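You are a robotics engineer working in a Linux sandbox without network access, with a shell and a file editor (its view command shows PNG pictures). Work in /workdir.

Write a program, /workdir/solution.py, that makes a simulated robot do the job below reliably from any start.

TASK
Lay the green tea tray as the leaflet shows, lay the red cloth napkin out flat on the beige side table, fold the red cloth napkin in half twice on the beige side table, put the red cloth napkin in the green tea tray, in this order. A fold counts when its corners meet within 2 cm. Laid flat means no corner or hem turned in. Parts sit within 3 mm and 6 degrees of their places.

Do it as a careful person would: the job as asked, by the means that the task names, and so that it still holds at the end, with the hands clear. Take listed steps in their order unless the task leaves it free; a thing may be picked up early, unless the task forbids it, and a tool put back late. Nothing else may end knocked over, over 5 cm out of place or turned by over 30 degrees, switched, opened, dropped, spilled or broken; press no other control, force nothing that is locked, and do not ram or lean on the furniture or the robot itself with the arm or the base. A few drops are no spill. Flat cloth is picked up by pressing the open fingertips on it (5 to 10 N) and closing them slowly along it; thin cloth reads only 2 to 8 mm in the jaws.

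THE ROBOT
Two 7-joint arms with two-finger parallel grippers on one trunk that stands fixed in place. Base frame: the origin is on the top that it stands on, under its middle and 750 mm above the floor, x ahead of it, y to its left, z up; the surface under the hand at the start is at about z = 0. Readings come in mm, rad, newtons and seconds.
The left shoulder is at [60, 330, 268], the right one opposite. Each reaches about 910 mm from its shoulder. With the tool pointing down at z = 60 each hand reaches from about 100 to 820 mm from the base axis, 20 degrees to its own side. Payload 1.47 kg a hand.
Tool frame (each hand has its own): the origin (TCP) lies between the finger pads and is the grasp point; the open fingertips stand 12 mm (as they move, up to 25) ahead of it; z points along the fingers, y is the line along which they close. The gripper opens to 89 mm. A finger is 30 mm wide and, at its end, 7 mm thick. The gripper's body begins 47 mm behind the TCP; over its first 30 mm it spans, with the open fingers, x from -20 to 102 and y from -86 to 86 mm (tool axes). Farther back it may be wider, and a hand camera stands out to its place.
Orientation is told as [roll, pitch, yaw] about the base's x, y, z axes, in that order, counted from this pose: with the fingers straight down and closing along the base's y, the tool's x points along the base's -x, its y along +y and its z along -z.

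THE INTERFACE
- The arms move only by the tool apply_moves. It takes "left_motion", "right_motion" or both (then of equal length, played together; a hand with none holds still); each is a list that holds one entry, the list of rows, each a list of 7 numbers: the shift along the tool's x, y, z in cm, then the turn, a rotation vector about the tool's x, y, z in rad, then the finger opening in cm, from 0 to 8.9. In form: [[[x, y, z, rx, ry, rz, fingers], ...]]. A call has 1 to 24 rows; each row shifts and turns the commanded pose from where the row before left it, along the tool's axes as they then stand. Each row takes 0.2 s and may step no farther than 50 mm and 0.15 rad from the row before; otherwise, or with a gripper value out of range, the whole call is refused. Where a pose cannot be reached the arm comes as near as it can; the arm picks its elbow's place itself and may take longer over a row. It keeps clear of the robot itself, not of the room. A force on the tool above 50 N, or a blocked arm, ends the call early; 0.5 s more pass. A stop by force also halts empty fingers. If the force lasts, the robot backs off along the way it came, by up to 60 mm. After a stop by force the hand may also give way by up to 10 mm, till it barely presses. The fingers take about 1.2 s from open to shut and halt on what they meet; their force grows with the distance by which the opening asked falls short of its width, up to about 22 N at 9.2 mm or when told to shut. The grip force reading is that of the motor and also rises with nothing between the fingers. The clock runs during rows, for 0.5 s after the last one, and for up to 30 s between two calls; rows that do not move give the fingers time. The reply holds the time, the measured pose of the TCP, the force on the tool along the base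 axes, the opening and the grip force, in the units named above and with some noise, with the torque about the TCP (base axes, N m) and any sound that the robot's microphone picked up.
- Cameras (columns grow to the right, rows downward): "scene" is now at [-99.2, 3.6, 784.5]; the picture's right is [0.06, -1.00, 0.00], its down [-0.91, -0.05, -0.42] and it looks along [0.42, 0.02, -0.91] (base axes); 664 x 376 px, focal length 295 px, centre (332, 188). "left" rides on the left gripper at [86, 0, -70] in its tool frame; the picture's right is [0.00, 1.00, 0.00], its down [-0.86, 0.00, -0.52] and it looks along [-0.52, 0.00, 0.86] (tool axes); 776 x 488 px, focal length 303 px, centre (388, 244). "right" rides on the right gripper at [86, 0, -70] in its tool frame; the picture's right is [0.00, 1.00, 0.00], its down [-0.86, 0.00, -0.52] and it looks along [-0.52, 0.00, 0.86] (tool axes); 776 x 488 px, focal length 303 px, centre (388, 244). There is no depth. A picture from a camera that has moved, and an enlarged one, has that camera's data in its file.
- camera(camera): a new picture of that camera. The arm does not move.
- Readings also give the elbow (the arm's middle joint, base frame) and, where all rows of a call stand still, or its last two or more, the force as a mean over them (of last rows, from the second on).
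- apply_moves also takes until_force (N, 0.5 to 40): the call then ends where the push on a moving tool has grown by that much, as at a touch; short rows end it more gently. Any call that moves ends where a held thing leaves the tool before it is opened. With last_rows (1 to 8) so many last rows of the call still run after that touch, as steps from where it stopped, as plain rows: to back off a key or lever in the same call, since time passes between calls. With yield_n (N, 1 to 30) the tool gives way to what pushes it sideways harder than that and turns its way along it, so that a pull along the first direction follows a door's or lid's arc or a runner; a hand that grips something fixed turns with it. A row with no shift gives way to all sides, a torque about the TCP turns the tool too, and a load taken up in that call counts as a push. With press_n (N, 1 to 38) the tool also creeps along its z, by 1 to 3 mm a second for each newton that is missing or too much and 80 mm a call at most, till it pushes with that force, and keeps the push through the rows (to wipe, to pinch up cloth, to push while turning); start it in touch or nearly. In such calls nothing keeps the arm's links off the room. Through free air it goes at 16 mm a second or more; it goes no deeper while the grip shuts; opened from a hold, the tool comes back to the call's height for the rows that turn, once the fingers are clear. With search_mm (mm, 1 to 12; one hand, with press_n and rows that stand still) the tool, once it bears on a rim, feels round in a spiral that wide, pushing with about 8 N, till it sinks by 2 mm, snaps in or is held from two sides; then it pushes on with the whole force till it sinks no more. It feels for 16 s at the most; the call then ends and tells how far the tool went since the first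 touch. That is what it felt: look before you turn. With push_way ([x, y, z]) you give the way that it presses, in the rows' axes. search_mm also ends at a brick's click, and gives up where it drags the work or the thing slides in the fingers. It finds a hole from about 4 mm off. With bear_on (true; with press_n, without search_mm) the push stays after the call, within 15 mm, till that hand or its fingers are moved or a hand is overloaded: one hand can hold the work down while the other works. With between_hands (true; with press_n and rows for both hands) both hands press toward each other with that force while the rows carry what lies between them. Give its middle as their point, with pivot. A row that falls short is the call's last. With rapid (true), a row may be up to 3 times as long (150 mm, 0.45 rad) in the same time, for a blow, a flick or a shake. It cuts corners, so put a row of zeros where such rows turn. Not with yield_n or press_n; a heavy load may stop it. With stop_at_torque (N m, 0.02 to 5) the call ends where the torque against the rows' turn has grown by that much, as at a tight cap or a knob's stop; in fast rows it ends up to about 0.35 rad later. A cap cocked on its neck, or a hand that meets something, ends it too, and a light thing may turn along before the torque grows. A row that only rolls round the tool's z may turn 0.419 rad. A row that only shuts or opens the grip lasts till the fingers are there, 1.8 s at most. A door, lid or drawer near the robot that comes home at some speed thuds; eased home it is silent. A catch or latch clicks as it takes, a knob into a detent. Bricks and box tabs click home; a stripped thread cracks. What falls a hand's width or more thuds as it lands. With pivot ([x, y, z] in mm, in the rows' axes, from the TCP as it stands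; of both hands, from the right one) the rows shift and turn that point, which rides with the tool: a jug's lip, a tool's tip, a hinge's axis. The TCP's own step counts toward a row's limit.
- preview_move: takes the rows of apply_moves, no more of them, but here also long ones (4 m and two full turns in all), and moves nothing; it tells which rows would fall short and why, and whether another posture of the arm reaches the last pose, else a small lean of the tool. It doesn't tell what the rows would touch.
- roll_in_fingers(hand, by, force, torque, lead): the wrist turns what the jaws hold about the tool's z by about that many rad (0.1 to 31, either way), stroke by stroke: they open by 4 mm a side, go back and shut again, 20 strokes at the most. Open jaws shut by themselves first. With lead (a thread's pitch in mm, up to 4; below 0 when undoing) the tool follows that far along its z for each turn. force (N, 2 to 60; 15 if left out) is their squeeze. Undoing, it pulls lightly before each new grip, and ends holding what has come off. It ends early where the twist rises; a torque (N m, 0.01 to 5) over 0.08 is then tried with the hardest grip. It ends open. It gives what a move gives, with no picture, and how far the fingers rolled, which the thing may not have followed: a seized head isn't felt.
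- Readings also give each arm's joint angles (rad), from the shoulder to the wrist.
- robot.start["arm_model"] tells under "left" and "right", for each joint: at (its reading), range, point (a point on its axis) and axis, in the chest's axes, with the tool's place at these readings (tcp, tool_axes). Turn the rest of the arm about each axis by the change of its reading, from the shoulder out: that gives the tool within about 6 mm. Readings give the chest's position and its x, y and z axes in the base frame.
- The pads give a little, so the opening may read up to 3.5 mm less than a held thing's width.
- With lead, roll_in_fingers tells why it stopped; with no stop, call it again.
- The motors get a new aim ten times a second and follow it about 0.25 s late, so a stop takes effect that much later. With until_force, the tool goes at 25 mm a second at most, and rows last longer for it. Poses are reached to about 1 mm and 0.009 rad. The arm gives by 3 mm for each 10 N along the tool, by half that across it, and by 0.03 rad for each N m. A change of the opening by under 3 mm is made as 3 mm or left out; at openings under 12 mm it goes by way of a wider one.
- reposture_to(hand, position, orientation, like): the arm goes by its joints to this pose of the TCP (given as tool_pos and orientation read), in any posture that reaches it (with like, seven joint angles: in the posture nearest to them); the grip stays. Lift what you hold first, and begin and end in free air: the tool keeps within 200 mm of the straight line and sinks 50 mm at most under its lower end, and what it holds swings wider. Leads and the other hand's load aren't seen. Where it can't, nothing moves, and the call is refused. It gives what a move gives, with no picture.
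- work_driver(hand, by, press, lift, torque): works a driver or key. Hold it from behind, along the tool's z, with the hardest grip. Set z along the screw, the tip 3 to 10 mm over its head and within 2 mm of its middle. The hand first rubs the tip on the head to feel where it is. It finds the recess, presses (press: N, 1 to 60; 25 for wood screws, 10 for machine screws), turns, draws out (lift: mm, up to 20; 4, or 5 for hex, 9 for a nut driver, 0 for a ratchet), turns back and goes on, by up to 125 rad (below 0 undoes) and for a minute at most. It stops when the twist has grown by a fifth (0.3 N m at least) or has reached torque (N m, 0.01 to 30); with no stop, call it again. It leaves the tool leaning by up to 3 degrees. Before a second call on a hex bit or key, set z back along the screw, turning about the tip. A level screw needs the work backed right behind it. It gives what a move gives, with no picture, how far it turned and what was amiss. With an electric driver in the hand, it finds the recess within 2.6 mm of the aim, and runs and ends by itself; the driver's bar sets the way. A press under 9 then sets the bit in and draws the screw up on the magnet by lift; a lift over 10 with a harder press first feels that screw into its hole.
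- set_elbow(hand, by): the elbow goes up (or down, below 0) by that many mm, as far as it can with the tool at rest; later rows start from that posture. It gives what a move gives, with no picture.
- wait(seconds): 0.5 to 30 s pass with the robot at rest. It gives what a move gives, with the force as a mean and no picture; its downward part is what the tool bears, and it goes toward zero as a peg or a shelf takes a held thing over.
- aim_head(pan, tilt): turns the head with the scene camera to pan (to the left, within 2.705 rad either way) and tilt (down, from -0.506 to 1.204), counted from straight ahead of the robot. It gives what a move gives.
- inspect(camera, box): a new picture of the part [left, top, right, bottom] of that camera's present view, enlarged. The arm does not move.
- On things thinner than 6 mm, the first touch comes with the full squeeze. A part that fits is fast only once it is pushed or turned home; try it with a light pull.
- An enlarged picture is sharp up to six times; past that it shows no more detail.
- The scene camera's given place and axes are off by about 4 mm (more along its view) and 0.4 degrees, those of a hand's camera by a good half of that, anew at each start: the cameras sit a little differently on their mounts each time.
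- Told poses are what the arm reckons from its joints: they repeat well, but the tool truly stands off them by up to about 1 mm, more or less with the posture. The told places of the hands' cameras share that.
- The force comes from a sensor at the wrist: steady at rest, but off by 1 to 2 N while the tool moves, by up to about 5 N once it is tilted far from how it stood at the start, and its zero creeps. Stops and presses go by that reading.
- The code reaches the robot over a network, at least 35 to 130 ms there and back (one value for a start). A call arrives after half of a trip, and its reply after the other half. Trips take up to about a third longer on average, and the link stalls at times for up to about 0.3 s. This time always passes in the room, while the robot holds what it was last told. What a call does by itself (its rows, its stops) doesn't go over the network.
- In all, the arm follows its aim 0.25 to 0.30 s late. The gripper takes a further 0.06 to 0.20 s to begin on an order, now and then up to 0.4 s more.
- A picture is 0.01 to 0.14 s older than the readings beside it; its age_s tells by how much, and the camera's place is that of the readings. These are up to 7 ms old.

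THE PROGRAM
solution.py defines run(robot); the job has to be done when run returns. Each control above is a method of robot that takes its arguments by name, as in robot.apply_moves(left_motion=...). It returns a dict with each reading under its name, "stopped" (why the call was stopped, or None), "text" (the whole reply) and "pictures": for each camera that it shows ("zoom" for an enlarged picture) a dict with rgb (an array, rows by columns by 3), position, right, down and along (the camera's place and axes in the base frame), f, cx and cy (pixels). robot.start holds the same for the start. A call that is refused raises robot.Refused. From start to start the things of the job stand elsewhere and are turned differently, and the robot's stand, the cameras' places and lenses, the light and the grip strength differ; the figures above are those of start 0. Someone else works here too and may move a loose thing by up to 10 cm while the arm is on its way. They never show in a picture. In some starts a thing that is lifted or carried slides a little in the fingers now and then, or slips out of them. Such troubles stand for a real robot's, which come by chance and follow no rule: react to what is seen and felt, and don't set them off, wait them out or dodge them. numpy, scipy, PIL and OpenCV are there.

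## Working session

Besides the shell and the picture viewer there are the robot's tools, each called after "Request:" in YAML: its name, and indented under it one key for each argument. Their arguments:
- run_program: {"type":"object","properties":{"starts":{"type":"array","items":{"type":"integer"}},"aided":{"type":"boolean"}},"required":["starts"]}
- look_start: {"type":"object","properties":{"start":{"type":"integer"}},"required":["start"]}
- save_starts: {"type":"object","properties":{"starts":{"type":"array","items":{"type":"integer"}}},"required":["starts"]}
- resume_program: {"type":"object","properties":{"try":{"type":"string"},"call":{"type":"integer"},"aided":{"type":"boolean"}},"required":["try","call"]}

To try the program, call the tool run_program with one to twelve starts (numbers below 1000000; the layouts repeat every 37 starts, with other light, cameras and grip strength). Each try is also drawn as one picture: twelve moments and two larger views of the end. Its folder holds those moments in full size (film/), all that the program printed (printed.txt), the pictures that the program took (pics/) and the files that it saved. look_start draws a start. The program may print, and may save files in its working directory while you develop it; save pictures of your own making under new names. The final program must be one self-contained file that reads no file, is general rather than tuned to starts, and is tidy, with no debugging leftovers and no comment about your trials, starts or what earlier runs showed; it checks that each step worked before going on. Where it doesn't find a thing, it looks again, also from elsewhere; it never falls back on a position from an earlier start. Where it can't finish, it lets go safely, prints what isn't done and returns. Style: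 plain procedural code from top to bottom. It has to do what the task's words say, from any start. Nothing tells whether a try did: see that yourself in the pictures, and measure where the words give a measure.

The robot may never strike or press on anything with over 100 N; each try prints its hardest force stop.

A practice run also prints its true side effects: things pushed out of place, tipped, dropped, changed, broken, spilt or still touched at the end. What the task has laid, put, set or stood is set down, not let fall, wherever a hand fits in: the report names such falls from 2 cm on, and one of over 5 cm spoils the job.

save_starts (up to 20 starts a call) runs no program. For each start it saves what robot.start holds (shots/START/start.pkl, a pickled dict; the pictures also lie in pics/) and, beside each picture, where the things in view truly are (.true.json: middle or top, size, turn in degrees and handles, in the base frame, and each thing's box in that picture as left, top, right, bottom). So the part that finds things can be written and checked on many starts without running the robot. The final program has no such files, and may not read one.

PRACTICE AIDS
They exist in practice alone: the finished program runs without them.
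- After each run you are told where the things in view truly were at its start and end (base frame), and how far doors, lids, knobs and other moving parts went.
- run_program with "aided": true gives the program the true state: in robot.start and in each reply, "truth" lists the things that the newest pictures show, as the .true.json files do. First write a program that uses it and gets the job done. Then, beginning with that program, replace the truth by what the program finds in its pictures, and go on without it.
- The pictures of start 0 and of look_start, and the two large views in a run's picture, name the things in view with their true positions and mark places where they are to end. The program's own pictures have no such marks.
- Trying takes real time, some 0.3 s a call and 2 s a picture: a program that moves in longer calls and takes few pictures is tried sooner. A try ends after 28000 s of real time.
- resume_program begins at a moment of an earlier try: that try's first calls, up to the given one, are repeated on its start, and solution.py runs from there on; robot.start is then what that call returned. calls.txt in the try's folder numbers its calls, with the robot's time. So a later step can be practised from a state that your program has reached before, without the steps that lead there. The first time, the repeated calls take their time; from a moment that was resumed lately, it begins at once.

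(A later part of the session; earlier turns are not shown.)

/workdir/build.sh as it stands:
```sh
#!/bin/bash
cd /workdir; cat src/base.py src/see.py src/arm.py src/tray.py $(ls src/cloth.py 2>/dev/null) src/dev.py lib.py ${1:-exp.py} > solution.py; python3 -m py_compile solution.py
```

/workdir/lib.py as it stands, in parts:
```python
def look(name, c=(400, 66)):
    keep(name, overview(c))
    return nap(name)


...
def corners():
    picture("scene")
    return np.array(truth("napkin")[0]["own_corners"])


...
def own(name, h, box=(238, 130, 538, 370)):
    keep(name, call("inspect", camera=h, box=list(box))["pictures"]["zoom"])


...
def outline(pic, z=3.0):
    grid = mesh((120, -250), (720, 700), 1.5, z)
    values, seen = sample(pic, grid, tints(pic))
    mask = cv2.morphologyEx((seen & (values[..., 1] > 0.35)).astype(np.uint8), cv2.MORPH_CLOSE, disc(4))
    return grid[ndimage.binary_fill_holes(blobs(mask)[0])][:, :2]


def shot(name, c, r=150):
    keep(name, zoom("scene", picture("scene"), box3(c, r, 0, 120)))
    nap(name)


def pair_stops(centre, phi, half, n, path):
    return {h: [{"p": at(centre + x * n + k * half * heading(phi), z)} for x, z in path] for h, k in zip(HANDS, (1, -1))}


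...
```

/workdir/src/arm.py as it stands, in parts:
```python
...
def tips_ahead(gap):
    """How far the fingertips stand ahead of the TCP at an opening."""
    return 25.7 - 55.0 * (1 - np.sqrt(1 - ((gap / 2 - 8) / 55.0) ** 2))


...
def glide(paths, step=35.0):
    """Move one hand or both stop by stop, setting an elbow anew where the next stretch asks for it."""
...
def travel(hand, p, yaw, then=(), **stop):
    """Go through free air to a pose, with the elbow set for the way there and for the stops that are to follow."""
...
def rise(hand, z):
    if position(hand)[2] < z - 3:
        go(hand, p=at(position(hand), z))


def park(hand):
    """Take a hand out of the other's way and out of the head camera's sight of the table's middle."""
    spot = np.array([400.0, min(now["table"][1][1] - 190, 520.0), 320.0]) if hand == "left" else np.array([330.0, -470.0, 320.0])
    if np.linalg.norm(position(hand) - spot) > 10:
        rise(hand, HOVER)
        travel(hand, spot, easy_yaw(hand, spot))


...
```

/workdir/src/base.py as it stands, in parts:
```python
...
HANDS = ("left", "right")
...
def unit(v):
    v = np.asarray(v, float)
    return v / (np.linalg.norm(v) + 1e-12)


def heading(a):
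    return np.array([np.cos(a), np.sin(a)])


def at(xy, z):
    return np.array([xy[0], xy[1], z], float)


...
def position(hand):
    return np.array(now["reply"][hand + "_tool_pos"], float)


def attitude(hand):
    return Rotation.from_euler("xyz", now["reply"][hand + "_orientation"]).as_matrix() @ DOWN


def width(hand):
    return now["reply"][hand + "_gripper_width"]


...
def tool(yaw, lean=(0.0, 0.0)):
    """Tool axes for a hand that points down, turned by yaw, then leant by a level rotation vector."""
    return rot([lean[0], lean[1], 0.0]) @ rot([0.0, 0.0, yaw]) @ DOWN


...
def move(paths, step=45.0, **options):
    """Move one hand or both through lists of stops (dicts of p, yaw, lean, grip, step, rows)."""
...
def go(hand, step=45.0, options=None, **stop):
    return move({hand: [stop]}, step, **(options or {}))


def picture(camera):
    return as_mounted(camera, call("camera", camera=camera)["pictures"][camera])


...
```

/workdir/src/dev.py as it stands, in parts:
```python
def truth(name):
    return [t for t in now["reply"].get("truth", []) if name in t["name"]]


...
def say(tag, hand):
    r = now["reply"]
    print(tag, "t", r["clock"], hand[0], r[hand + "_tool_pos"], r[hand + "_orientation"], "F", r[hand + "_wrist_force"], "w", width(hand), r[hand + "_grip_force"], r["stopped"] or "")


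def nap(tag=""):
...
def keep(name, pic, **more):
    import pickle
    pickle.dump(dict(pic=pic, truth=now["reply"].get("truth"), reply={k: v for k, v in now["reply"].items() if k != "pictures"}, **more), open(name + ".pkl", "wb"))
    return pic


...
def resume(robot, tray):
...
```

```bash
cd /workdir; cat src/see.py src/tray.py
```

```text
# ---------------------------------------------------------------- pictures

def tones(pic):
    """Brightness, redness and yellowness as logarithms, so that shade changes only the first."""
    if "tones" not in pic:
        r, g, b = np.moveaxis(np.log(cv2.GaussianBlur(pic["rgb"].astype(np.float32), (0, 0), 0.7) + 6.0), -1, 0)
        pic["tones"] = np.dstack([(r + g + b) / 3, r - g, g - b])
    return pic["tones"]


def sample(pic, points, image=None):
    """The picture's values at points in space, and whether each of them is in view."""
    image = tones(pic) if image is None else image
    uv = project(pic, points).astype(np.float32) - 0.5
    seen = (uv[..., 0] > 0) & (uv[..., 1] > 0) & (uv[..., 0] < image.shape[1] - 1) & (uv[..., 1] < image.shape[0] - 1)
    flat = uv if uv.ndim == 3 else uv.reshape(1, -1, 2)
    values = cv2.remap(image, flat[..., 0], flat[..., 1], cv2.INTER_LINEAR, borderMode=cv2.BORDER_REPLICATE)
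    return values.reshape(uv.shape[:-1] + image.shape[2:]), seen


def mesh(lo, hi, cell, z):
    x, y = np.meshgrid(np.arange(lo[0], hi[0], cell), np.arange(lo[1], hi[1], cell), indexing="ij")
    return np.dstack([x, y, np.full_like(x, z)])


def hoops(centre, radii, count=48, axes=np.eye(3)):
    """Points on circles round a centre, as an array of radii by angles by 3."""
    a = np.arange(count) * 2 * np.pi / count
    out = np.outer(np.cos(a), axes[:, 0]) + np.outer(np.sin(a), axes[:, 1])
    return np.asarray(centre, float) + np.asarray(radii, float)[:, None, None] * out


def roundness(pic, grid, cell, radius):
    """For each cell of a level grid, how well the picture's edges form a circle round it."""
    values, seen = sample(pic, grid)
    values = cv2.GaussianBlur(values * np.float32([1, 2.5, 1.5]), (0, 0), 0.7)
    slope = (cv2.Sobel(values, -1, 0, 1) + 1j * cv2.Sobel(values, -1, 1, 0)) / (8 * cell)
    field = (slope ** 2).sum(-1) / ((abs(slope) ** 2).sum(-1) + 0.02 ** 2) * seen
    n = int(radius / cell) + 3
    offset = (np.arange(-n, n + 1)[:, None] + 1j * np.arange(-n, n + 1)) * cell
    weight = np.exp(-0.5 * ((abs(offset) - radius) / cell) ** 2)
    kernel = weight / weight.sum() * np.exp(2j * np.angle(offset))
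    return sum(cv2.filter2D(part(field).astype(np.float32), -1, part(kernel), borderType=cv2.BORDER_CONSTANT) for part in (np.real, np.imag))


def peaks(score, floor, reach):
    top = (score == ndimage.maximum_filter(score, reach)) & (score > floor)
    return sorted(map(tuple, np.argwhere(top)), key=lambda i: -score[i])


def wood_tone(pic):
    """Redness and yellowness of the table in this camera; all other colours are judged against it."""
    values, seen = sample(pic, mesh((100, -250), (650, 480), 8.0, 0.0))
    known = now["wood"].get(pic["camera"])
    centre, spread = (np.array([0.08, 0.28]), np.array([0.17, 0.18])) if known is None else (known, np.array([0.05, 0.07]))
    for _ in range(4):
        near = seen & (abs(values[..., 1:] - centre) < spread).all(-1) & (values[..., 0] > 4.2) & (values[..., 0] < 5.45)
        if near.sum() < 400:
            break
        centre, spread = np.median(values[near][:, 1:], 0), np.array([0.06, 0.08])
        now["wood"][pic["camera"]] = centre
    return centre


def tints(pic):
    """Brightness, and redness and yellowness beyond those of the table."""
    if "tints" not in pic:
        pic["tints"] = (tones(pic) - [0.0, *wood_tone(pic)]).astype(np.float32)
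    return pic["tints"]


def rim_profiles(pic, centre, axes, rims):
    """Along short spokes across a thing's rims: the points, and how clear an edge lies at each (0 to 1)."""
    if "soft" not in pic:
        pic["soft"] = cv2.GaussianBlur(pic["rgb"].astype(np.float32), (0, 0), 0.7)
    points = np.hstack([hoops(centre + axes[:, 2] * height, radius + SPOKE, 72, axes) for radius, height in rims])
    values, seen = sample(pic, points, pic["soft"])
    slope = ndimage.gaussian_filter1d(np.linalg.norm(np.gradient(values, SPOKE, axis=0), axis=-1), 1.5, axis=0)
    crest = (slope == ndimage.maximum_filter1d(slope, 7, axis=0)) & seen.all(0)
    crest[[0, -1]] = False
    return points, crest * slope ** 2 / (slope ** 2 + 10.0 ** 2 + 0.1 * slope.max(0) ** 2)


def rim_edges(pic, centre, axes, rims, window):
    """Pixels of the edges close to a thing's rims, each with its rim's radius and height."""
    points, clear = rim_profiles(pic, centre, axes, rims)
    merit = clear * np.exp(-0.5 * (SPOKE / window) ** 2)[:, None]
    best, spoke = merit.argmax(0), np.arange(merit.shape[1])
    return np.hstack([project(pic, points[best, spoke]), np.repeat(rims, 72, axis=0)])[merit[best, spoke] > 0.1]


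def rim_misfit(pic, edges, centre, axes):
    d = rays(pic, edges[:, :2]) @ axes
    origin = (pic["position"] - centre) @ axes
    hit = origin[:2] + d[:, :2] * ((edges[:, 3] - origin[2]) / d[:, 2])[:, None]
    return np.linalg.norm(hit, axis=1) - edges[:, 2]


def fit_rims(pic, rims, centre, axes=np.eye(3)):
    """The foot of a round thing that is within 4 mm of centre, and the share of its rims that was seen."""
    _, clear = rim_profiles(pic, centre, axes, rims)
    clear = ndimage.gaussian_filter1d(clear, 3.0, axis=0)
    shifts = mesh((-4, -4), (4.1, 4.1), 0.25, 0.0).reshape(-1, 3)
    along = shifts @ np.tile(hoops(np.zeros(3), [1.0], 72)[0], (len(rims), 1)).T
    index = np.rint(np.interp(along, SPOKE, np.arange(len(SPOKE)))).astype(int)
    centre = centre + axes @ shifts[clear[index, np.arange(clear.shape[1])].sum(1).argmax()]
    edges = rim_edges(pic, centre, axes, rims, 0.6)
    if len(edges) < 15:
        return centre, 0.0
    fit = least_squares(lambda q: rim_misfit(pic, edges, centre + axes[:, :2] @ q, axes), np.zeros(2), loss="cauchy", f_scale=0.3)
    return centre + axes[:, :2] @ fit.x, (abs(fit.fun) < 0.45).sum() / clear.shape[1]


def looks_like(pic, kind, foot):
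    """Whether the colours on a round shape are those of this kind of part."""
    top = foot + [0, 0, PARTS[kind]["rims"][0][1]]
    (_, red, yellow), (_, rim_red, rim_yellow) = (np.median(sample(pic, hoops(top, radii), tints(pic))[0].reshape(-1, 3), 0) for radii in ([5, 9, 13], [25, 26]))
    if kind == "holder":
        return 0.11 < red < 0.35 and -0.03 < yellow < 0.3 and 0.1 < rim_red < 0.3
    if kind == "lid":
        return yellow > 0.38 and red < 0.3
    if kind == "pot":
        wall_yellow = np.percentile(sample(pic, hoops(top, [23]), tints(pic))[0][..., 2], 75)
        return red < 0.0 and yellow < 0.0 and (rim_yellow > 0.03 or wall_yellow > 0.25)
    return red < -0.02 and yellow < -0.04 and -0.22 < rim_red < -0.02 and rim_yellow < -0.05


def find_parts(pic, kinds, lo, hi, z=0.0):
    """The upright parts whose feet are at height z within an area, best first."""
    found = []
    for kind in kinds:
        rims = PARTS[kind]["rims"]
        grid = mesh(np.asarray(lo) - 36, np.asarray(hi) + 36, 1.5, z + rims[0][1])
        score = np.mean([roundness(pic, grid, 1.5, r) for r, _ in rims], 0)
        found += [(score[c], kind, grid[c]) for c in peaks(score, 0.5, 21)[:12] if looks_like(pic, kind, at(grid[c], z))]
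    parts, sights = [], []
    for score, kind, top in sorted(found, key=lambda f: -f[0]):
        if all(np.linalg.norm(on_plane(pic, pixel, top[2]) - top) > 25 for pixel in sights):
            sights.append(project(pic, top))
            parts.append({"kind": kind, "foot": fit_rims(pic, PARTS[kind]["rims"], at(top, z))[0], "score": score})
    return parts


def find_near(pic, kind, foot, span):
    """The foot of an upright part that is known to stand within a span of a point, or None."""
    rims = PARTS[kind]["rims"]
    grid = mesh(foot[:2] - span - 36, foot[:2] + span + 36, 1.5, foot[2] + rims[0][1])
    score = np.mean([roundness(pic, grid, 1.5, r) for r, _ in rims], 0)
    best = peaks(score * (np.linalg.norm(grid[..., :2] - foot[:2], axis=-1) < span), 0.6, 21)
    return fit_rims(pic, rims, at(grid[best[0]], foot[2]))[0] if best else None


def disc(radius):
    n = int(radius)
    return (np.hypot(*np.mgrid[-n:n + 1, -n:n + 1]) <= radius + 0.3).astype(np.uint8)


def blobs(mask):
    """The connected patches of a mask, largest first."""
    labels, count = ndimage.label(mask)
    sizes = np.bincount(labels.ravel(), minlength=count + 1)[1:]
    return [labels == i + 1 for i in np.argsort(-sizes)[:6]]


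def table_and_tray(pic):
    """From a wide view: the table's least and greatest x and y, and about where the tray is (None if unseen)."""
    grid = mesh((-200, -900), (1000, 950), 5.0, 0.0)
    values, seen = sample(pic, grid, tints(pic))
    red, yellow = values[..., 1], values[..., 2]
    wood = seen & (abs(red) < 0.06) & (yellow > -0.085) & (yellow < 0.2)
    top = blobs(cv2.morphologyEx(wood.astype(np.uint8), cv2.MORPH_OPEN, disc(3)))
    if not top:
        return None, None
    lo, hi = np.percentile(grid[top[0]][:, :2], [0.2, 99.8], axis=0)
    green = seen & (red < -0.2) & (yellow > -0.55) & (yellow < 0.0) & (grid[..., 0] < hi[0] - 40) & (grid[..., 1] < hi[1] - 40)
    trays = [b for b in blobs(cv2.morphologyEx(green.astype(np.uint8), cv2.MORPH_OPEN, disc(10))) if 800 < b.sum() < 5000]
    return (lo, hi), (np.percentile(grid[trays[0]][:, :2], [1, 99], axis=0).mean(0) if trays else None)


def ring_feet(row):
    """The three rings' middles, right to left, for a row given as x, y and the way that the tray's far end points."""
    return [at(row[:2] + k * RING_PITCH * heading(row[2] + np.pi / 2), TRAY_FLOOR) for k in (-1, 0, 1)]


def find_rings(pic, near):
    """The row of three gold rings within 250 mm of a point, or None."""
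    grid = mesh(near - 250, near + 250, 1.5, TRAY_FLOOR)
    score = roundness(pic, grid, 1.5, 35.6)
    spots = [fit_rims(pic, RING, grid[c])[0][:2] for c in peaks(score, 0.42, 21)[:10]]
    for middle in spots:
        for left in spots:
            if abs(np.linalg.norm(left - middle) - RING_PITCH) < 6 and left[1] > middle[1]:
                if any(np.linalg.norm(2 * middle - left - right) < 8 for right in spots):
                    return np.array([*middle, np.arctan2(*(left - middle)[::-1]) - np.pi / 2])
    return None


def remounted(pic, mount):
    """The picture with its camera shifted and turned, in its own axes, by a small correction."""
    axes = np.column_stack([pic["right"], pic["down"], pic["along"]])
    right, down, along = (axes @ rot(mount[3:])).T
    return {**pic, "position": pic["position"] + axes @ mount[:3], "right": right, "down": down, "along": along}


def calibrate(views, rows):
    """The camera's correction and the row of rings that make several views of the rings agree, and the misfit."""
    def misfit(q, edges):
        feet = ring_feet(q[6:])
        errors = [rim_misfit(remounted(pic, q[:6]), e, feet[k], np.eye(3)) for pic, k, e in edges]
        return np.concatenate(errors + [q[:6] / [5, 5, 5, 0.008, 0.008, 0.008]])

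    q = np.r_[np.zeros(6), np.mean(rows, 0)]
    for _ in range(3):
        edges = []
        for pic, row in zip(views, rows):
            seen = remounted(pic, q[:6])
            edges += [(pic, k, rim_edges(seen, fit_rims(seen, RING, foot)[0], np.eye(3), RING, 0.6)) for k, foot in enumerate(ring_feet(row))]
        q = least_squares(misfit, q, args=(edges,), loss="soft_l1", f_scale=0.3, x_scale=[1, 1, 1, 0.005, 0.005, 0.005, 1, 1, 0.01]).x
        rows = [q[6:]] * len(views)
    return q[:6], q[6:], np.median(abs(misfit(q, edges)))


# ---------------------------------------------------------------- the tea things

def find_table_and_tray():
    """Look round with the head; returns about where the tray is."""
    extents, tray = [], None
    for pan, tilt in ((0.0, 1.1), (0.35, 1.0), (-0.35, 1.0), (-0.6, 1.15)):
        call("aim_head", pan=pan, tilt=tilt)
        table, spot = table_and_tray(picture("scene"))
        extents += list(table or [])
        tray = spot if tray is None else tray
        if extents and tray is not None and np.ptp(extents, axis=0)[1] > 750:
            break
    if not extents or tray is None:
        raise RuntimeError("the table and the tray were not found")
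    now["table"] = np.min(extents, 0), np.max(extents, 0)
    return tray


def find_row(near):
    """Find the rings with the right hand's camera, and correct that camera by views from both ends of the row."""
    views, rows = [], []
    rise("right", 170.0)
    for yaw, shift, z in ((1.3, (-20, 0), 170), (-1.3, (-20, 0), 170), (-0.9, (-100, 40), 260), (0.9, (-100, -40), 260)):
        near = rows[0][:2] if rows else near
        spot = at(near + shift, z)
        travel("right", spot, easy_yaw("right", spot, yaw))
        pic = picture("right")
        row = find_rings(pic, near)
        if row is not None:
            views.append(remounted(pic, -now["mount"].get("right", np.zeros(6))))
            rows.append(row)
            now["row"] = row
        if len(views) >= 2:
            mount, row, misfit = calibrate(views, rows)
            note("calibrated", mount, row, misfit)
            if misfit < 0.35:
                now["mount"]["right"], now["row"] = mount, row
                break
    if not rows:
        raise RuntimeError("the tray's rings were not found")


def on_tray(xy, margin=0.0):
    """Whether points lie within the tray's outline, widened by a margin."""
    x, y, way = now["row"]
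    d = np.asarray(xy)[..., :2] - [x, y]
    return (abs(d @ heading(way) + RING_AHEAD) < TRAY[0] + margin) & (abs(d @ heading(way + np.pi / 2)) < TRAY[1] + margin)


def wanted(kind):
    return [k for k, _ in SETTING].count(kind) - [p["kind"] for p in now["laid"]].count(kind)


def notice(pic):
    """Bring the list of parts that are yet to be laid up to date; returns those seen in this picture."""
    lo, hi = now["table"]
    near = pic["position"][:2]
    span = 1.6 * pic["position"][2]
    lo, hi = np.maximum([60, lo[1]], near - span), np.minimum(hi, near + span)
    seen = [p for p in find_parts(pic, PARTS, lo, hi) if all(np.linalg.norm(p["foot"][:2] - q["foot"][:2]) > 50 for q in now["laid"])]
    seen = [p for p in seen if p["score"] > 0.6 and (p["foot"][0] < now["row"][0] + 50 or p["foot"][1] > now["row"][1] + 140)]
    for p in seen:
        if on_tray(p["foot"]):
            p["foot"] = fit_rims(pic, PARTS[p["kind"]]["rims"], at(p["foot"], TRAY_FLOOR))[0]
    unseen = [p for p in now["parts"] if all(np.linalg.norm(p["foot"] - q["foot"]) > 40 for q in seen)]
    unseen.sort(key=lambda p: -np.linalg.norm(project(pic, p["foot"]) - [pic["cx"], pic["cy"] - 60]))
    now["parts"] = [p for kind in PARTS for p in [q for q in seen + unseen if q["kind"] == kind][:wanted(kind)]]
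    grid = mesh(lo, hi, 12.0, 20.0)
    values, visible = sample(pic, grid, tints(pic))
    red = grid[visible & (values[..., 1] > 0.5)][:, :2]
    hidden = [xy for xy in now["cloth"] if not sample(pic, at(xy, 20.0)[None])[1][0]]
    now["cloth"] = hidden + list(red)
    return seen


def survey(kind=None):
    """Look over the table until the parts that are still wanted, or one of the given kind, are known."""
    hi, row = now["table"][1], now["row"]
    for hand, spot, wish in (("left", (hi[0] - 300, hi[1] - 210, 370), 0.0), ("left", (hi[0] - 300, hi[1] - 420, 370), 0.0),
                             ("left", (hi[0] - 330, hi[1] - 300, 370), -1.6), ("left", (hi[0] - 330, hi[1] - 300, 370), 1.6),
                             ("right", (row[0] - 110, row[1] + 250, 330), 1.2), ("right", (row[0] - 110, row[1], 300), 1.2)):
        take_turn(hand)
        rise(hand, HOVER)
        travel(hand, np.array(spot), easy_yaw(hand, spot, wish), grip=OPEN)
        notice(picture(hand))
        kinds = [p["kind"] for p in now["parts"]]
        if kind in kinds or all(kinds.count(k) == wanted(k) for k in PARTS):
            return True
    return False


def holds(hand, kind):
    return abs(width(hand) - PARTS[kind]["width"]) < 5


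def take(hand, kind, foot, yaw, gap, lift=22.0):
    """From above a part: go down round it, grip it and lift it a little. Returns where its foot is in the tool's axes."""
    shape = PARTS[kind]
    z = foot[2] + shape["tips"] + tips_ahead(shape["width"])
    move({hand: [{"p": at(foot, position(hand)[2]), "yaw": yaw, "grip": gap}, {"p": at(foot, foot[2] + shape["height"] + 32)}]})
    blocked = go(hand, p=at(foot, z), step=5, options={"until_force": 6.0})["stopped"]
    if not blocked:
        offset = attitude(hand).T @ (foot - position(hand))
        go(hand, grip=shape["width"] + 3.0)
        go(hand, grip=max(shape["width"] - 12.0, 0.0))
        if holds(hand, kind):
            go(hand, p=position(hand) + [0, 0, lift], step=12)
        if holds(hand, kind):
            return offset * [1, 0, 1]
    note("take failed", blocked, width(hand))
    let_go(hand, gap)
    return None


def let_go(hand, gap):
    go(hand, grip=gap)
    p = position(hand)
    move({hand: [{"p": p + [0, 0, 20], "step": 10}, {"p": at(p, max(HOVER, p[2] + 60))}]})


def pick(hand, part):
    """Pick up a part after looking again from right above it. Returns its foot in the tool's axes, or None."""
    kind = part["kind"]
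    gap = min(PARTS[kind]["width"] + 22.0, OPEN)
    grasp = part["foot"] + [0, 0, PARTS[kind]["tips"] + tips_ahead(gap)]
    take_turn(hand)
    yaw = roomy_yaw(hand, grasp, gap, obstacles(but=part))
    rise(hand, HOVER)
    travel(hand, at(grasp, HOVER), yaw, then=[{"p": grasp}], grip=OPEN)
    seen = [p for p in notice(picture(hand)) if p["kind"] == kind and np.linalg.norm(p["foot"] - part["foot"]) < 15]
    now["parts"] = [p for p in now["parts"] if p is not part and not any(p is q for q in seen)]
    if not seen:
        return None
    check(kind, seen[0]["foot"], room(at(seen[0]["foot"], grasp[2]), yaw, gap, obstacles()))
    offset = take(hand, kind, seen[0]["foot"], yaw, gap)
    if offset is None:
        notice(picture(hand))
    return offset


def carry(hand, kind, offset, xy, yaw, height):
    """Carry a part to a point, no higher than the things along the way ask for. Returns whether it is still held."""
    here, things = position(hand), obstacles()
    things = things[things[:, 3] < 100]
    line = np.vstack([np.linspace(a, b, 20) for a, b in pairs([s[:2] for s in plan(hand, route(hand, at(xy, here[2]), yaw))])])
    near = np.linalg.norm(things[:, None, :2] - line, axis=-1).min(1) - things[:, 2]
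    under = max(np.max(things[near < 75, 3], initial=0.0), np.max(things[near < 140, 3], initial=0.0) - offset[2] - 42)
    z = max(under + 18, height) + offset[2]
    go(hand, p=at(here, z), step=25)
    if holds(hand, kind):
        travel(hand, at(xy, z), yaw)
    return holds(hand, kind)


def set_down(hand, kind, offset, foot):
    """Lower a held part until it stands at foot. Returns how far above that it met something (None: it is gone)."""
    p = foot - attitude(hand) @ offset
    go(hand, p=p + [0, 0, 4], step=4, options={"until_force": 4.0})
    if not now["reply"]["stopped"]:
        go(hand, p=p - [0, 0, 6], step=1.0, options={"until_force": 3.0})
    return position(hand)[2] - p[2] if holds(hand, kind) else None


def look_for_lost(hand):
    """After a part has left the fingers: look at where it was."""
    note("LOST", position(hand))
    go(hand, p=at(position(hand), HOVER + 60), grip=OPEN)
    notice(keep("lost%d" % now["reply"]["clock"], picture(hand)))


def stand_aside(hand, kind, offset):
    """Stand a held part on a free spot that both hands reach."""
    things, row = obstacles(), now["row"]
    best = np.array([390.0, max(row[1] + 280, -60.0)])
    spots = mesh(best - [90, 50], best + [110, 130], 20.0, 0.0).reshape(-1, 3)
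    spots = [s for s in spots if max(reach(h, s) for h in HANDS) < REACH - 30]
    spot = max(spots, key=lambda s: min((np.linalg.norm(things[:, :2] - s[:2], axis=1) - things[:, 2]).min(), 140) - 0.05 * np.linalg.norm(s[:2] - best))
    yaw = roomy_yaw(hand, at(spot, offset[2]), OPEN, things)
    if carry(hand, kind, offset, spot[:2], yaw, 22.0 if hand == "left" else 38.0):
        go(hand, p=at(spot, offset[2] + 18), step=20)
        if set_down(hand, kind, offset, spot) is not None:
            now["parts"].append({"kind": kind, "foot": spot, "score": 1.0})
            return let_go(hand, min(PARTS[kind]["width"] + 22.0, OPEN))
    look_for_lost(hand)


def fetch(kind):
    """Get a part of this kind into the right hand; returns its foot in the tool's axes."""
    for _ in range(10):
        part = min((p for p in now["parts"] if p["kind"] == kind), key=lambda p: reach("right", p["foot"]), default=None)
        if part is None:
            if not survey(kind):
                raise RuntimeError(f"no upright {kind} was found")
            continue
        hand = "right" if part["foot"][1] < now["row"][1] + 470 and reach("right", part["foot"]) < REACH else "left"
        offset = pick(hand, part)
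        if offset is not None and hand == "right":
            return offset
        if offset is not None:
            stand_aside("left", kind, offset)
    raise RuntimeError(f"the {kind} could not be picked up")


def ring_yaw(ring):
    """The fingers close across the row, and the camera is on the side away from the pot."""
    return now["row"][2] + (np.pi / 2 if ring == 0 else -np.pi / 2)


def seat(kind, ring):
    """Where a part's foot belongs: on its ring, or between that and the middle of the part under it."""
    under = [p["off"] for p in now["laid"] if p["ring"] == ring and p["kind"] == PARTS[kind].get("on")]
    return ring_feet(now["row"])[ring] + at(0.7 * under[0] if under else (0, 0), PARTS[kind]["seat"])


def seat_held(kind, foot, offset):
    """From above its place, set the right hand's part down there; if it does not go home, stand it aside."""
    top = foot - attitude("right") @ offset + [0, 0, PARTS[kind]["sink"] + 5]
    move({"right": [{"p": at(top, position("right")[2]), "step": 30}, {"p": top, "step": 15}]})
    high = set_down("right", kind, offset, foot) if holds("right", kind) else None
    note("set down", kind, high, force("right"))
    if high is None:
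        look_for_lost("right")
    elif high > (2.2 if "on" in PARTS[kind] else 9.0):
        go("right", p=top + [0, 0, 10], step=10)
        stand_aside("right", kind, offset + [0, 0, 2])
    else:
        let_go("right", PARTS[kind]["width"] + 7.0)
        return True
    return False


def place(kind, ring, offset):
    """Carry the right hand's part to its place, if the tray still lies as it did. Returns whether it was let go there."""
    front = ring_feet(now["row"])[ring][:2] - 100 * heading(now["row"][2])
    if not carry("right", kind, offset, front, ring_yaw(ring), 40.0):
        look_for_lost("right")
        return False
    pic = picture("right")
    fits = [(*fit_rims(pic, RING, foot), foot) for foot in ring_feet(now["row"])]
    note("front", [(seen[:2] - foot[:2], round(share, 2)) for seen, share, foot in fits])
    if not any(share > 0.35 and np.linalg.norm(seen - foot) < 3 for seen, share, foot in fits):
        stand_aside("right", kind, offset)
        look_at_tray_again()
        return False
    rise("right", seat(kind, ring)[2] + PARTS[kind]["sink"] + 15 + offset[2])
    return seat_held(kind, seat(kind, ring), offset)


def look_at_tray_again():
    park("right")
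    find_row(find_table_and_tray() + RING_AHEAD * heading(0.0))
    for part in now["laid"]:
        part["foot"] = at(ring_feet(now["row"])[part["ring"]], part["foot"][2])


def sight(kind, ring):
    """From above a ring: the foot of the part on it, and how far that is off the ring's middle; None if it is not there."""
    for _ in range(2):
        foot, yaw = seat(kind, ring), ring_yaw(ring)
        travel("right", at(foot - 45 * tool(yaw)[:, 0], HOVER + 15), yaw)
        pic = keep("sight%d" % now["reply"]["clock"], picture("right"))
        middle, share = fit_rims(pic, RING, ring_feet(now["row"])[ring])
        if share > 0.3:
            seen = find_near(pic, kind, foot, 22.0)
            note("sight", kind, (middle - ring_feet(now["row"])[ring])[:2], share, seen if seen is None else (seen - middle)[:2])
            check(kind, ring_feet(now["row"])[ring], "vs ring")
            now["row"][:2] += (middle - ring_feet(now["row"])[ring])[:2]
            return None if seen is None else (seen, (seen - middle)[:2])
        look_at_tray_again()
    return None


def true_up(kind, ring):
    """Measure a part against its ring, and take and set it again while it is off. Returns how far off it stays."""
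    for allowed in (1.6, 1.8, 2.1, 2.6):
        seen = sight(kind, ring)
        if seen is None:
            notice(picture("right"))
            return None
        foot, off = seen
        if np.linalg.norm(off) < allowed:
            return off
        offset = take("right", kind, foot, ring_yaw(ring), PARTS[kind]["width"] + 9.0, PARTS[kind]["sink"] + 5)
        if offset is not None and not seat_held(kind, seat(kind, ring), offset):
            return None
    raise RuntimeError(f"the {kind} does not sit on its place")


def lay(kind, ring):
    for _ in range(6):
        off = true_up(kind, ring) if place(kind, ring, fetch(kind)) else None
        if off is not None:
            return now["laid"].append({"kind": kind, "ring": ring, "foot": seat(kind, ring), "off": off})
    raise RuntimeError(f"the {kind} could not be set on its place")


def lay_tray():
    for hand in HANDS:
        straighten(hand)
    find_row(find_table_and_tray() + RING_AHEAD * heading(0.0))
    survey()
    for kind, ring in SETTING:
        lay(kind, ring)
```

```bash
cd /workdir; cat show.py own.py t9.py; cat runs/045_start2/printed.txt | head -40; nproc; free -g
```

```text
from util import *
import sys,os
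# show.py cols half res glob...   rectified napkin views with true corners
cols,half,res=int(sys.argv[1]),float(sys.argv[2]),float(sys.argv[3])
pats=sys.argv[4:]
last=max(glob.glob('runs/*'),key=os.path.getmtime)
fs=[f for p in pats for f in sorted(glob.glob(p if '/' in p else f'{last}/{p}.pkl'),key=os.path.getmtime if 0 else None)]
ims=[]
for f in fs:
    d=pickle.load(open(f,'rb')); pic=d['pic']; t=[t for t in d['truth'] or [] if 'napkin' in t['name']]
    c=np.array(t[0]['centre']) if t else on_plane(pic,[pic['rgb'].shape[1]/2,pic['rgb'].shape[0]/2])
    im=rect(pic,c,2,half,res).copy()
    for i,p in enumerate(t[0]['own_corners'] if t else []):
        q=on_plane(pic,project(pic,p),2); u,v=int((half-(q[1]-c[1]))/res),int((half-(q[0]-c[0]))/res); cv2.circle(im,(u,v),4,(0,255,255),1); cv2.putText(im,f'{i}:{int(p[2])}',(u+4,v),0,.45,(0,0,255),1)
    cv2.putText(im,f.split('_start')[-1][:-4],(3,14),0,.5,(255,0,255),1)
    ims.append(im)
save('a',grid(ims,cols))
from util import *
import sys,os
# own.py cols names...  : centre crops of raw pictures, appended below v/a.png when first arg starts with +
last=max(glob.glob('runs/*'),key=os.path.getmtime)
add=sys.argv[1].startswith('+'); cols=int(sys.argv[1])
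fs=[f for p in sys.argv[2:] for f in sorted(glob.glob(p if '/' in p else f'{last}/{p}.pkl'))]
ims=[]
for f in fs:
    im=pickle.load(open(f,'rb'))['pic']['rgb']
    if im.shape[1]==776 and not os.environ.get("FULL"): im=im[130:430,228:548]
    im=cv2.resize(im,None,fx=300/im.shape[0],fy=300/im.shape[0],interpolation=cv2.INTER_AREA); cv2.putText(im,f.split('/')[-1][:-4],(3,14),0,.5,(255,0,255),1); ims.append(im)
rows=[np.hstack(ims[i:i+cols]) for i in range(0,len(ims),cols)]; g=grid(rows,1)
if add:
    a=cv2.imread('v/a.png')[:,:,::-1]; w=max(a.shape[1],g.shape[1])
    g=np.vstack([np.pad(x,((0,0),(0,w-x.shape[1]),(0,0))) for x in (a,g)])
save('a',g)
from util import *
import re
src=open('src/dev.py').read(); exec(re.search(r'^ARM = .*$',src,re.M).group(0))
now.update(arm=ARM,chest=np.array([0,0,268.]))
def balls(hand, angles, gap=40.0):
    points, pivots, tcp, axes = skeleton(hand, angles)
    wrist = tcp - 262 * axes[:, 2]
    bend = points[5] - 270 * pivots[4] * np.sign((points[5] - points[3]) @ pivots[4])
    limbs = [(points[1], points[3], 55), (points[3], bend, 55), (bend, points[5], 48), (points[5], wrist, 52), (wrist, tcp - 170 * axes[:, 2], 42)]
    rows = [(*p, r) for a, b, r in limbs for p in np.linspace(a, b, int(np.linalg.norm(b - a) / 30) + 2)]
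    parts = [(0, y, z, 39) for y in (-26, 0, 26) for z in (-105, -140)] + [(86, 0, -78, 26), (60, 0, -125, 16)]
    parts += [(0, s * (gap / 2 + y), z, r) for s in (-1, 1) for y, z, r in ((22, -55, 22), (10, -25, 18), (0, 10, 16))]
    return np.array(rows + [(*(tcp + axes @ p[:3]), p[3]) for p in parts])
ims=[]
for f in ('runs/024_start2/f_hang.pkl','runs/022_start2/d1_laid.pkl'):
    d=pickle.load(open(f,'rb')); pic=d['pic']; im=cv2.resize(pic['rgb'],None,fx=2,fy=2)
    for h in HANDS:
        q=np.array(d['reply'][h+'_joint angles']); P,A,t,R=skeleton(h,q); print(h,(P-t)@R)
        for b in balls(h,q,2):
            uv=project(pic,b[:3])*2; r=b[3]*pic['f']*2/((b[:3]-pic['position'])@pic['along'])
            cv2.circle(im,tuple(uv.astype(int)),int(r),(0,160,255),1)
    ims.append(im[:600,200:1150])
save('a',grid(ims,2))
f t 718.1 r [586.9, 37.7, 19.9] [0.0, 0.0, 2.471] F [-0.4, -1.3, 6.2] w 68.4 1.7 
f t 720.0 r [588.1, 37.9, 23.0] [0.0, -0.001, 2.471] F [-0.5, -1.0, 8.1] w 48.6 1.8 
f t 726.6 r [587.4, 37.3, 24.7] [-0.007, -0.002, 2.471] F [-1.4, -1.2, 7.5] w 32.7 1.8 
f t 728.5 r [587.5, 37.6, 26.1] [-0.009, -0.002, 2.471] F [-0.3, -1.3, 7.6] w 18.2 0.6 
f t 731.0 r [587.8, 37.6, 25.4] [-0.005, 0.0, 2.476] F [0.0, -1.2, 6.0] w 2.7 23.2 
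f nap [[320, -42, 1], [592, 32, 40], [593, 33, 22], [314, -29, 5]] top 42.0 open 0.46 {}
f nap [[320, -42, 1], [609, 37, 19], [605, 37, 2], [314, -28, 5]] top 20.0 open 0.49 {}
g t 744.9 r [297.4, -12.8, 19.5] [0.007, 0.0, -2.243] F [0.7, -0.8, 5.0] w 68.4 2.0 
g t 747.0 r [298.4, -11.8, 23.5] [0.012, 0.009, -2.241] F [1.4, -1.7, 8.9] w 49.8 2.2 
g t 748.6 r [298.7, -11.5, 25.9] [0.01, 0.007, -2.241] F [2.1, -0.8, 7.8] w 32.7 1.8 
g t 750.5 r [297.8, -11.6, 26.3] [0.007, 0.009, -2.239] F [1.9, -0.6, 6.5] w 16.0 0.9 
g t 757.2 r [297.5, -11.7, 25.8] [0.007, 0.005, -2.244] F [1.2, -0.5, 7.0] w 1.1 5.4 
g nap [[298, -27, 3], [604, 28, 10], [600, 29, 1], [293, -13, 4]] top 16.0 open 0.5 {}
g nap [[284, -13, 2], [595, 21, 8], [592, 22, 1], [281, 0, 4]] top 17.0 open 0.5 {}
2
               total        used        free      shared  buff/cache   available
Mem:               3           0           3           0           0           3
Swap:              0           0           0
```

```bash
cd /workdir
cat >> lib.py <<'E'


def straddle(h, corner, out, gap=68.0, inset=14.0, press=7.0, tag=None):
    p = corner[:2] - inset * out
    yaw = np.arctan2(-out[1], -out[0])
    move({h: [{"p": at(p, position(h)[2]), "yaw": yaw, "grip": gap, "lean": (0, 0)}, {"p": at(p, tips_ahead(gap) + 10), "step": 25}]})
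    go(h, p=at(p, tips_ahead(gap) - 6), step=3, options={"until_force": 3.0})
    go(h, rows=3, options={"press_n": press})
    if tag:
        own(tag + "0", h, (278, 230, 498, 370))
    go(h, grip=14.0, rows=10, options={"press_n": press})
    go(h, grip=0.0, rows=1, options={"press_n": press})
    go(h, p=position(h) + [0, 0, 10], step=5)
    say("straddled", h)
    if tag:
        own(tag + "1", h, (278, 230, 498, 370))
    return width(h)


def lean_to(way, angle):
    """The lean that takes the wrist toward a level direction."""
    return angle * np.array([-way[1], way[0]])


def tilt(h, way, angle):
    """Lean about the fingertips."""
    tip = position(h) + 24 * attitude(h)[:, 2]
    lean = lean_to(way, angle)
    return {"p": tip - 24 * tool(0.0, lean)[:, 2], "lean": lean}
E
cat > exp.py <<'E'

def run(robot):
    resume(robot, (372, -434))
    a, b = np.array([421.0, 148.0]), np.array([439.0, -3.0])
    u = unit(a - b)
    phi = np.arctan2(u[1], u[0])
    n = heading(phi - np.pi / 2)
    park("left")
    c = corners()
    print(c)
    B = (c[1] + c[2])[:2] / 2
    outB, outA = unit(n - u), unit(n + u)
    rise("right", 80)
    travel("right", at(B - 14 * outB, 80), np.arctan2(-outB[1], -outB[0]), then=[{"p": at(B, 25)}], grip=68.0)
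    straddle("right", B, outB, tag="b")
    move({"right": [tilt("right", -u, 0.4)]})
    A = np.array([578.0, 171.0])
    yawA = np.arctan2(-outA[1], -outA[0])
    travel("left", at(A + 60 * u, 130), yawA, then=[{"p": at(A, 25)}], grip=68.0)
    pic = keep("a_see", picture("left"))
    pts = outline(pic)
    near = pts[np.linalg.norm(pts - A, axis=1) < 70]
    A = n * np.percentile(near @ n, 99) + u * np.percentile(near @ u, 99)
    print("spine corner", A)
    go("left", p=at(A - 14 * outA, 70), step=10, options={"until_force": 6.0})
    straddle("left", A, outA, tag="a")
    nap("gripped")
    move({"left": [tilt("left", u, 0.18)], "right": [tilt("right", -u, 0.18)]})
    mid, half = (position("left") + position("right"))[:2] / 2, np.linalg.norm(position("left") - position("right")) / 2
    d = (position("left") - position("right"))[:2]
    phi = np.arctan2(d[1], d[0]); n = heading(phi - np.pi / 2)
    print("half", half, phi)
    F = np.array([480.0, 40.0])
    glide(pair_stops(mid, phi, half, n, ((-20, 100), (-70, 220))), 25)
    glide(pair_stops(F, phi, half, n, ((0, 355),)), 25)
    shot("hang", F)
    keep("hang_l", picture("left")); keep("hang_r", picture("right"))
    glide(pair_stops(F, phi, half, n, ((-10, 318), (-50, 290), (-110, 232), (-175, 170))), 20)
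    shot("lower", F - 60 * n)
    keep("lower_l", picture("left")); keep("lower_r", picture("right"))
    c = np.array(truth("napkin")[0]["own_corners"])
    T = (c[0] + c[3])[:2] / 2
    off = (c[1] + c[2])[:2] / 2 - position("right")[:2]
    print("target", T, "held corner off", off)
    goal = T - 14 * unit(n - heading(phi)) + half * heading(phi)
    print("goal", goal, (goal - F) @ n)
    glide(pair_stops(goal, phi, half, n, ((-115, 160), (-75, 135), (-40, 95))), 20)
    shot("mid", F - 60 * n)
    keep("mid_l", picture("left")); keep("mid_r", picture("right"))
    glide(pair_stops(goal, phi, half, n, ((-10, 58), (0, 38))), 15)
    shot("upper", F - 60 * n)
    own("upper_r", "right"); own("upper_l", "left")
    move({h: [{"grip": 30.0, "rows": 3}] for h in HANDS})
    move({h: [{"p": position(h) + [0, 0, 25], "step": 10}, {"p": position(h) + at(k * 60 * heading(phi), 110)}] for h, k in zip(HANDS, (1, -1))})
    look("done", F - 75 * n)
E
./build.sh
```

```text
(no output)
```

Request:
resume_program:
  try: "runs/034_start2"
  call: 421
  aided: true

```text
start 2: the program ran to its end; ended at 783 s after 57 calls; force stops 0; side effects: none; picture: runs/046_start2/film.png
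truly, at the start (base frame, mm): wooden cup holder middle [394.0, 416.0, 8.0], turned -95.0 degrees; white tea beaker middle [663.0, 183.0, 38.0], turned -81.0 degrees; wooden cup holder middle [434.0, 253.0, 8.0], turned -144.0 degrees; white tea beaker middle [650.0, 344.0, 38.0], turned 70.0 degrees; brass sugar pot middle [401.0, 145.0, 24.0], turned -94.0 degrees; sugar pot lid middle [567.0, 171.0, 15.0], turned -111.0 degrees; red cloth napkin middle [244.0, 211.0, 25.0], its own corners [[282.0, 228.0, 1.0], [317.0, 132.0, 1.0], [291.0, 229.0, 40.0], [139.0, 255.0, 2.0]], 19% lying open; beige side table top [347.0, -104.0, 0.0], turned -90.0 degrees; tea tray top [372.0, -434.0, 4.0], turned -90.0 degrees; green tea tray middle [372.0, -434.0, 10.0], turned -90.0 degrees
truly, at the end (base frame, mm): wooden cup holder middle [479.0, -356.0, 12.0], turned -35.0 degrees; white tea beaker middle [481.0, -513.0, 47.0], turned 13.0 degrees; wooden cup holder middle [480.0, -513.0, 12.0], turned -64.0 degrees; white tea beaker middle [480.0, -355.0, 47.0], turned 142.0 degrees; brass sugar pot middle [480.0, -434.0, 28.0], turned 172.0 degrees; sugar pot lid middle [480.0, -434.0, 60.0], turned 156.0 degrees; red cloth napkin middle [347.0, 61.0, 9.0], its own corners [[404.0, -12.0, 1.0], [424.0, 5.0, 18.0], [427.0, 13.0, 11.0], [437.0, 1.0, 1.0]], 25% lying open; beige side table top [347.0, -104.0, 0.0], turned -90.0 degrees; tea tray top [373.0, -434.0, 4.0], turned -90.0 degrees; green tea tray middle [373.0, -434.0, 10.0], turned -90.0 degrees; tea tray leaflet middle [649.0, -489.0, 133.0], turned -91.0 degrees
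[[283. -26.   2.]
 [594.  26.  13.]
 [599.  30.   1.]
 [291. -20.   1.]]
straddled t 730.1 r [586.0, 37.1, 31.1] [-0.009, 0.0, 2.472] F [0.4, 0.1, 0.1] w 2.7 4.6 
spine corner [582.39728497 161.84305384]
straddled t 750.4 l [573.4, 150.4, 30.8] [0.004, -0.004, -2.239] F [0.1, -0.5, -0.5] w 2.3 22.8 
gripped nap [[310, -17, 1], [594, 29, 12], [595, 32, 5], [305, 0, 5]] top 38.0 open 0.43 {}
half 61.81840340869376 1.6720746358435397
hang nap [[422, -12, 54], [493, -23, 338], [494, -22, 331], [447, 5, 49]] top 355.0 open 0.09 {}
lower nap [[401, -14, 2], [318, -42, 154], [320, -41, 146], [444, 10, 1]] top 170.0 open 0.23 {}
target [423.  -2.] held corner off [ 7.3 -1.4]
goal [405.90017612  68.3495058 ] -70.8538326148312
mid nap [[401, -11, 1], [380, 1, 78], [381, 2, 70], [433, 5, 1]] top 96.0 open 0.24 {}
upper nap [[404, -12, 1], [419, 5, 22], [420, 6, 14], [436, 1, 1]] top 48.0 open 0.24 {}
done nap [[404, -12, 1], [424, 5, 18], [427, 13, 11], [437, 1, 1]] top 39.0 open 0.25 {}
```

```bash
cd /workdir; python3 show.py 3 170 0.9 done; python3 own.py +4 b0 b1 a0 a1 hang lower mid upper; cat runs/046_start2/log.txt | tail
```

```text
cat: runs/046_start2/log.txt: No such file or directory
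```

View /workdir/v/a.png

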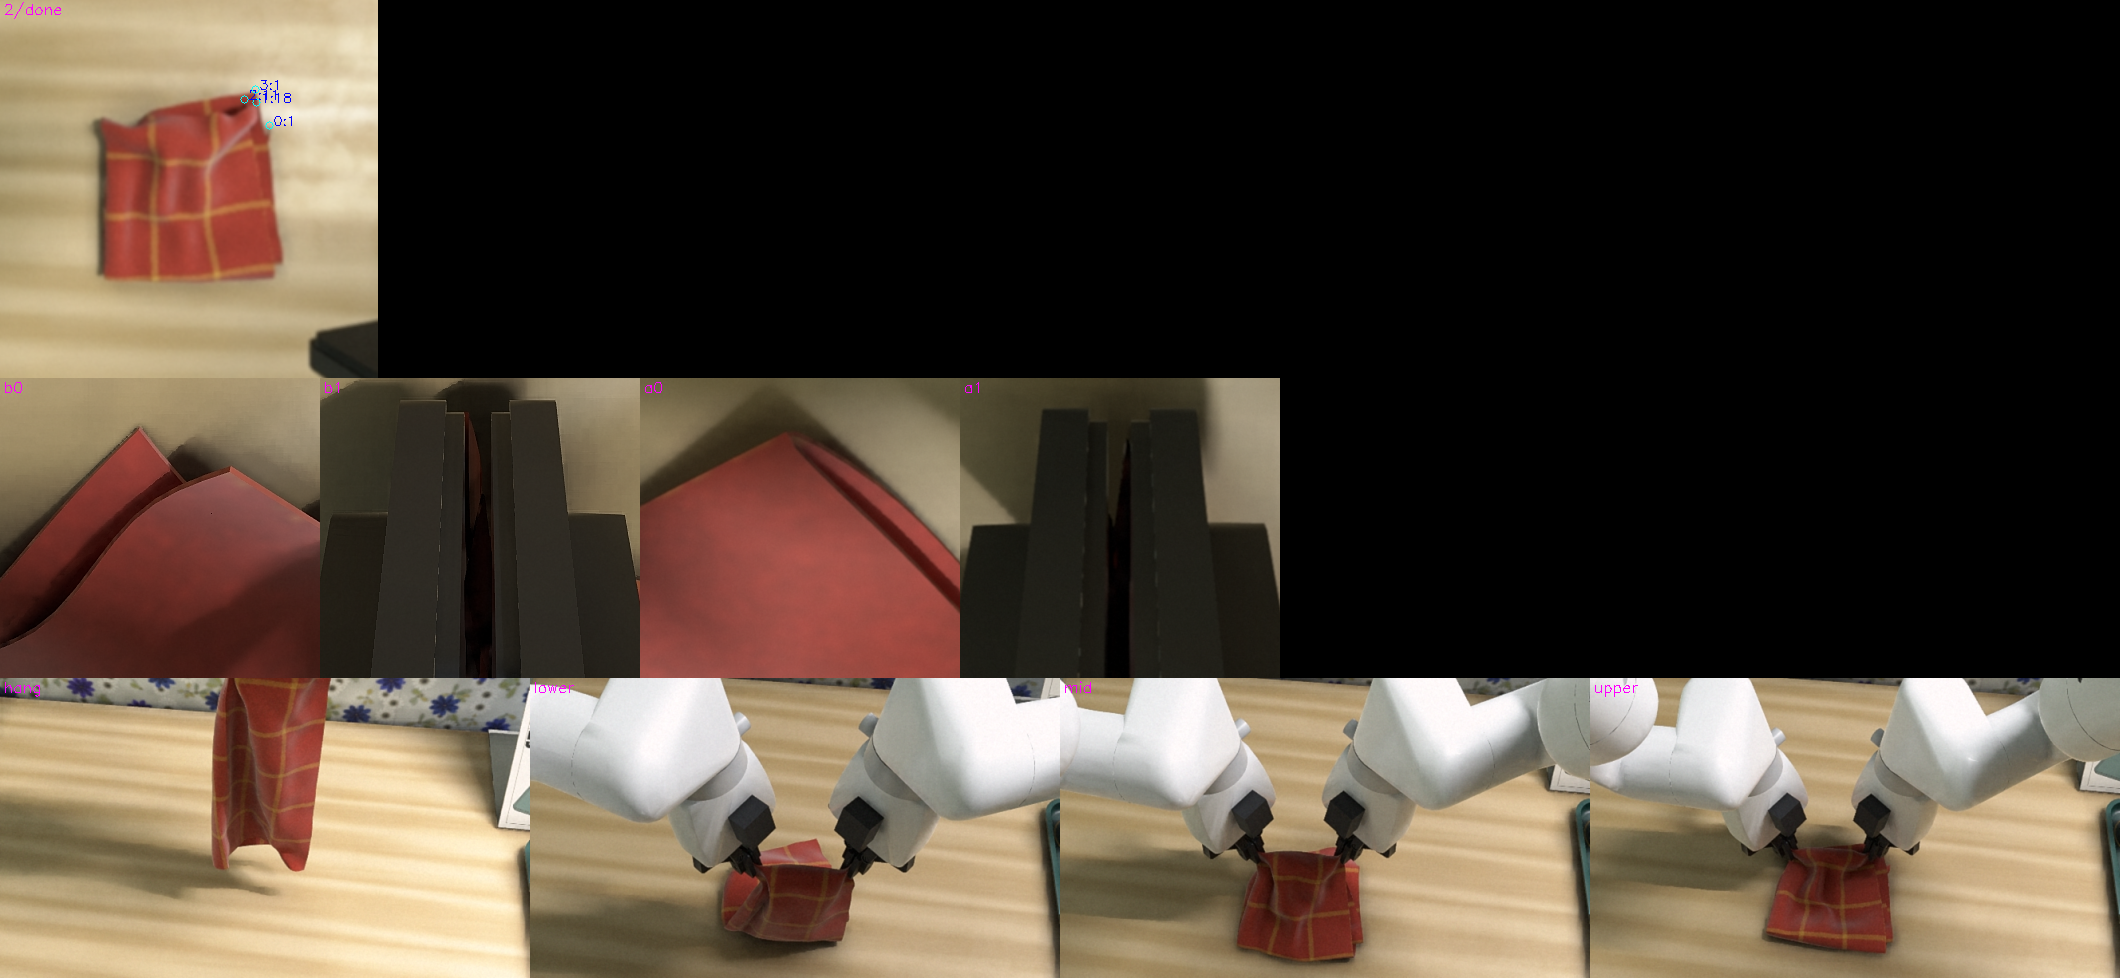

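```bash
cd /workdir
grep -n "" runs/046_start2/calls.txt | sed -n 420,460p | cut -c1-150
```

```text
420:420 707.8 s apply_moves
421:421 707.9 s camera
422:422 709.5 s apply_moves
423:423 709.6 s camera
424:424 714.2 s apply_moves
425:425 715.6 s apply_moves
426:426 717.4 s apply_moves
427:427 718.6 s apply_moves
428:428 718.6 s inspect
429:429 723.5 s apply_moves
430:430 729.1 s apply_moves
431:431 730.1 s apply_moves
432:432 730.1 s inspect
433:433 731.5 s apply_moves
434:434 733.9 s apply_moves
435:435 734.0 s camera
436:436 738.7 s apply_moves
437:437 739.9 s apply_moves
438:438 741.4 s apply_moves
439:439 742.6 s apply_moves
440:440 742.7 s inspect
441:441 747.5 s apply_moves
442:442 749.1 s apply_moves
443:443 750.4 s apply_moves
444:444 750.5 s inspect
445:445 752.3 s apply_moves
446:446 753.6 s apply_moves
447:447 755.6 s apply_moves
448:448 758.2 s apply_moves
449:449 758.3 s camera
450:450 758.4 s inspect
451:451 758.5 s camera
452:452 758.5 s camera
453:453 760.3 s apply_moves
454:454 761.6 s apply_moves
455:455 763.2 s apply_moves
456:456 764.8 s apply_moves
457:457 764.9 s camera
458:458 765.0 s inspect
459:459 765.1 s camera
460:460 765.1 s camera
```

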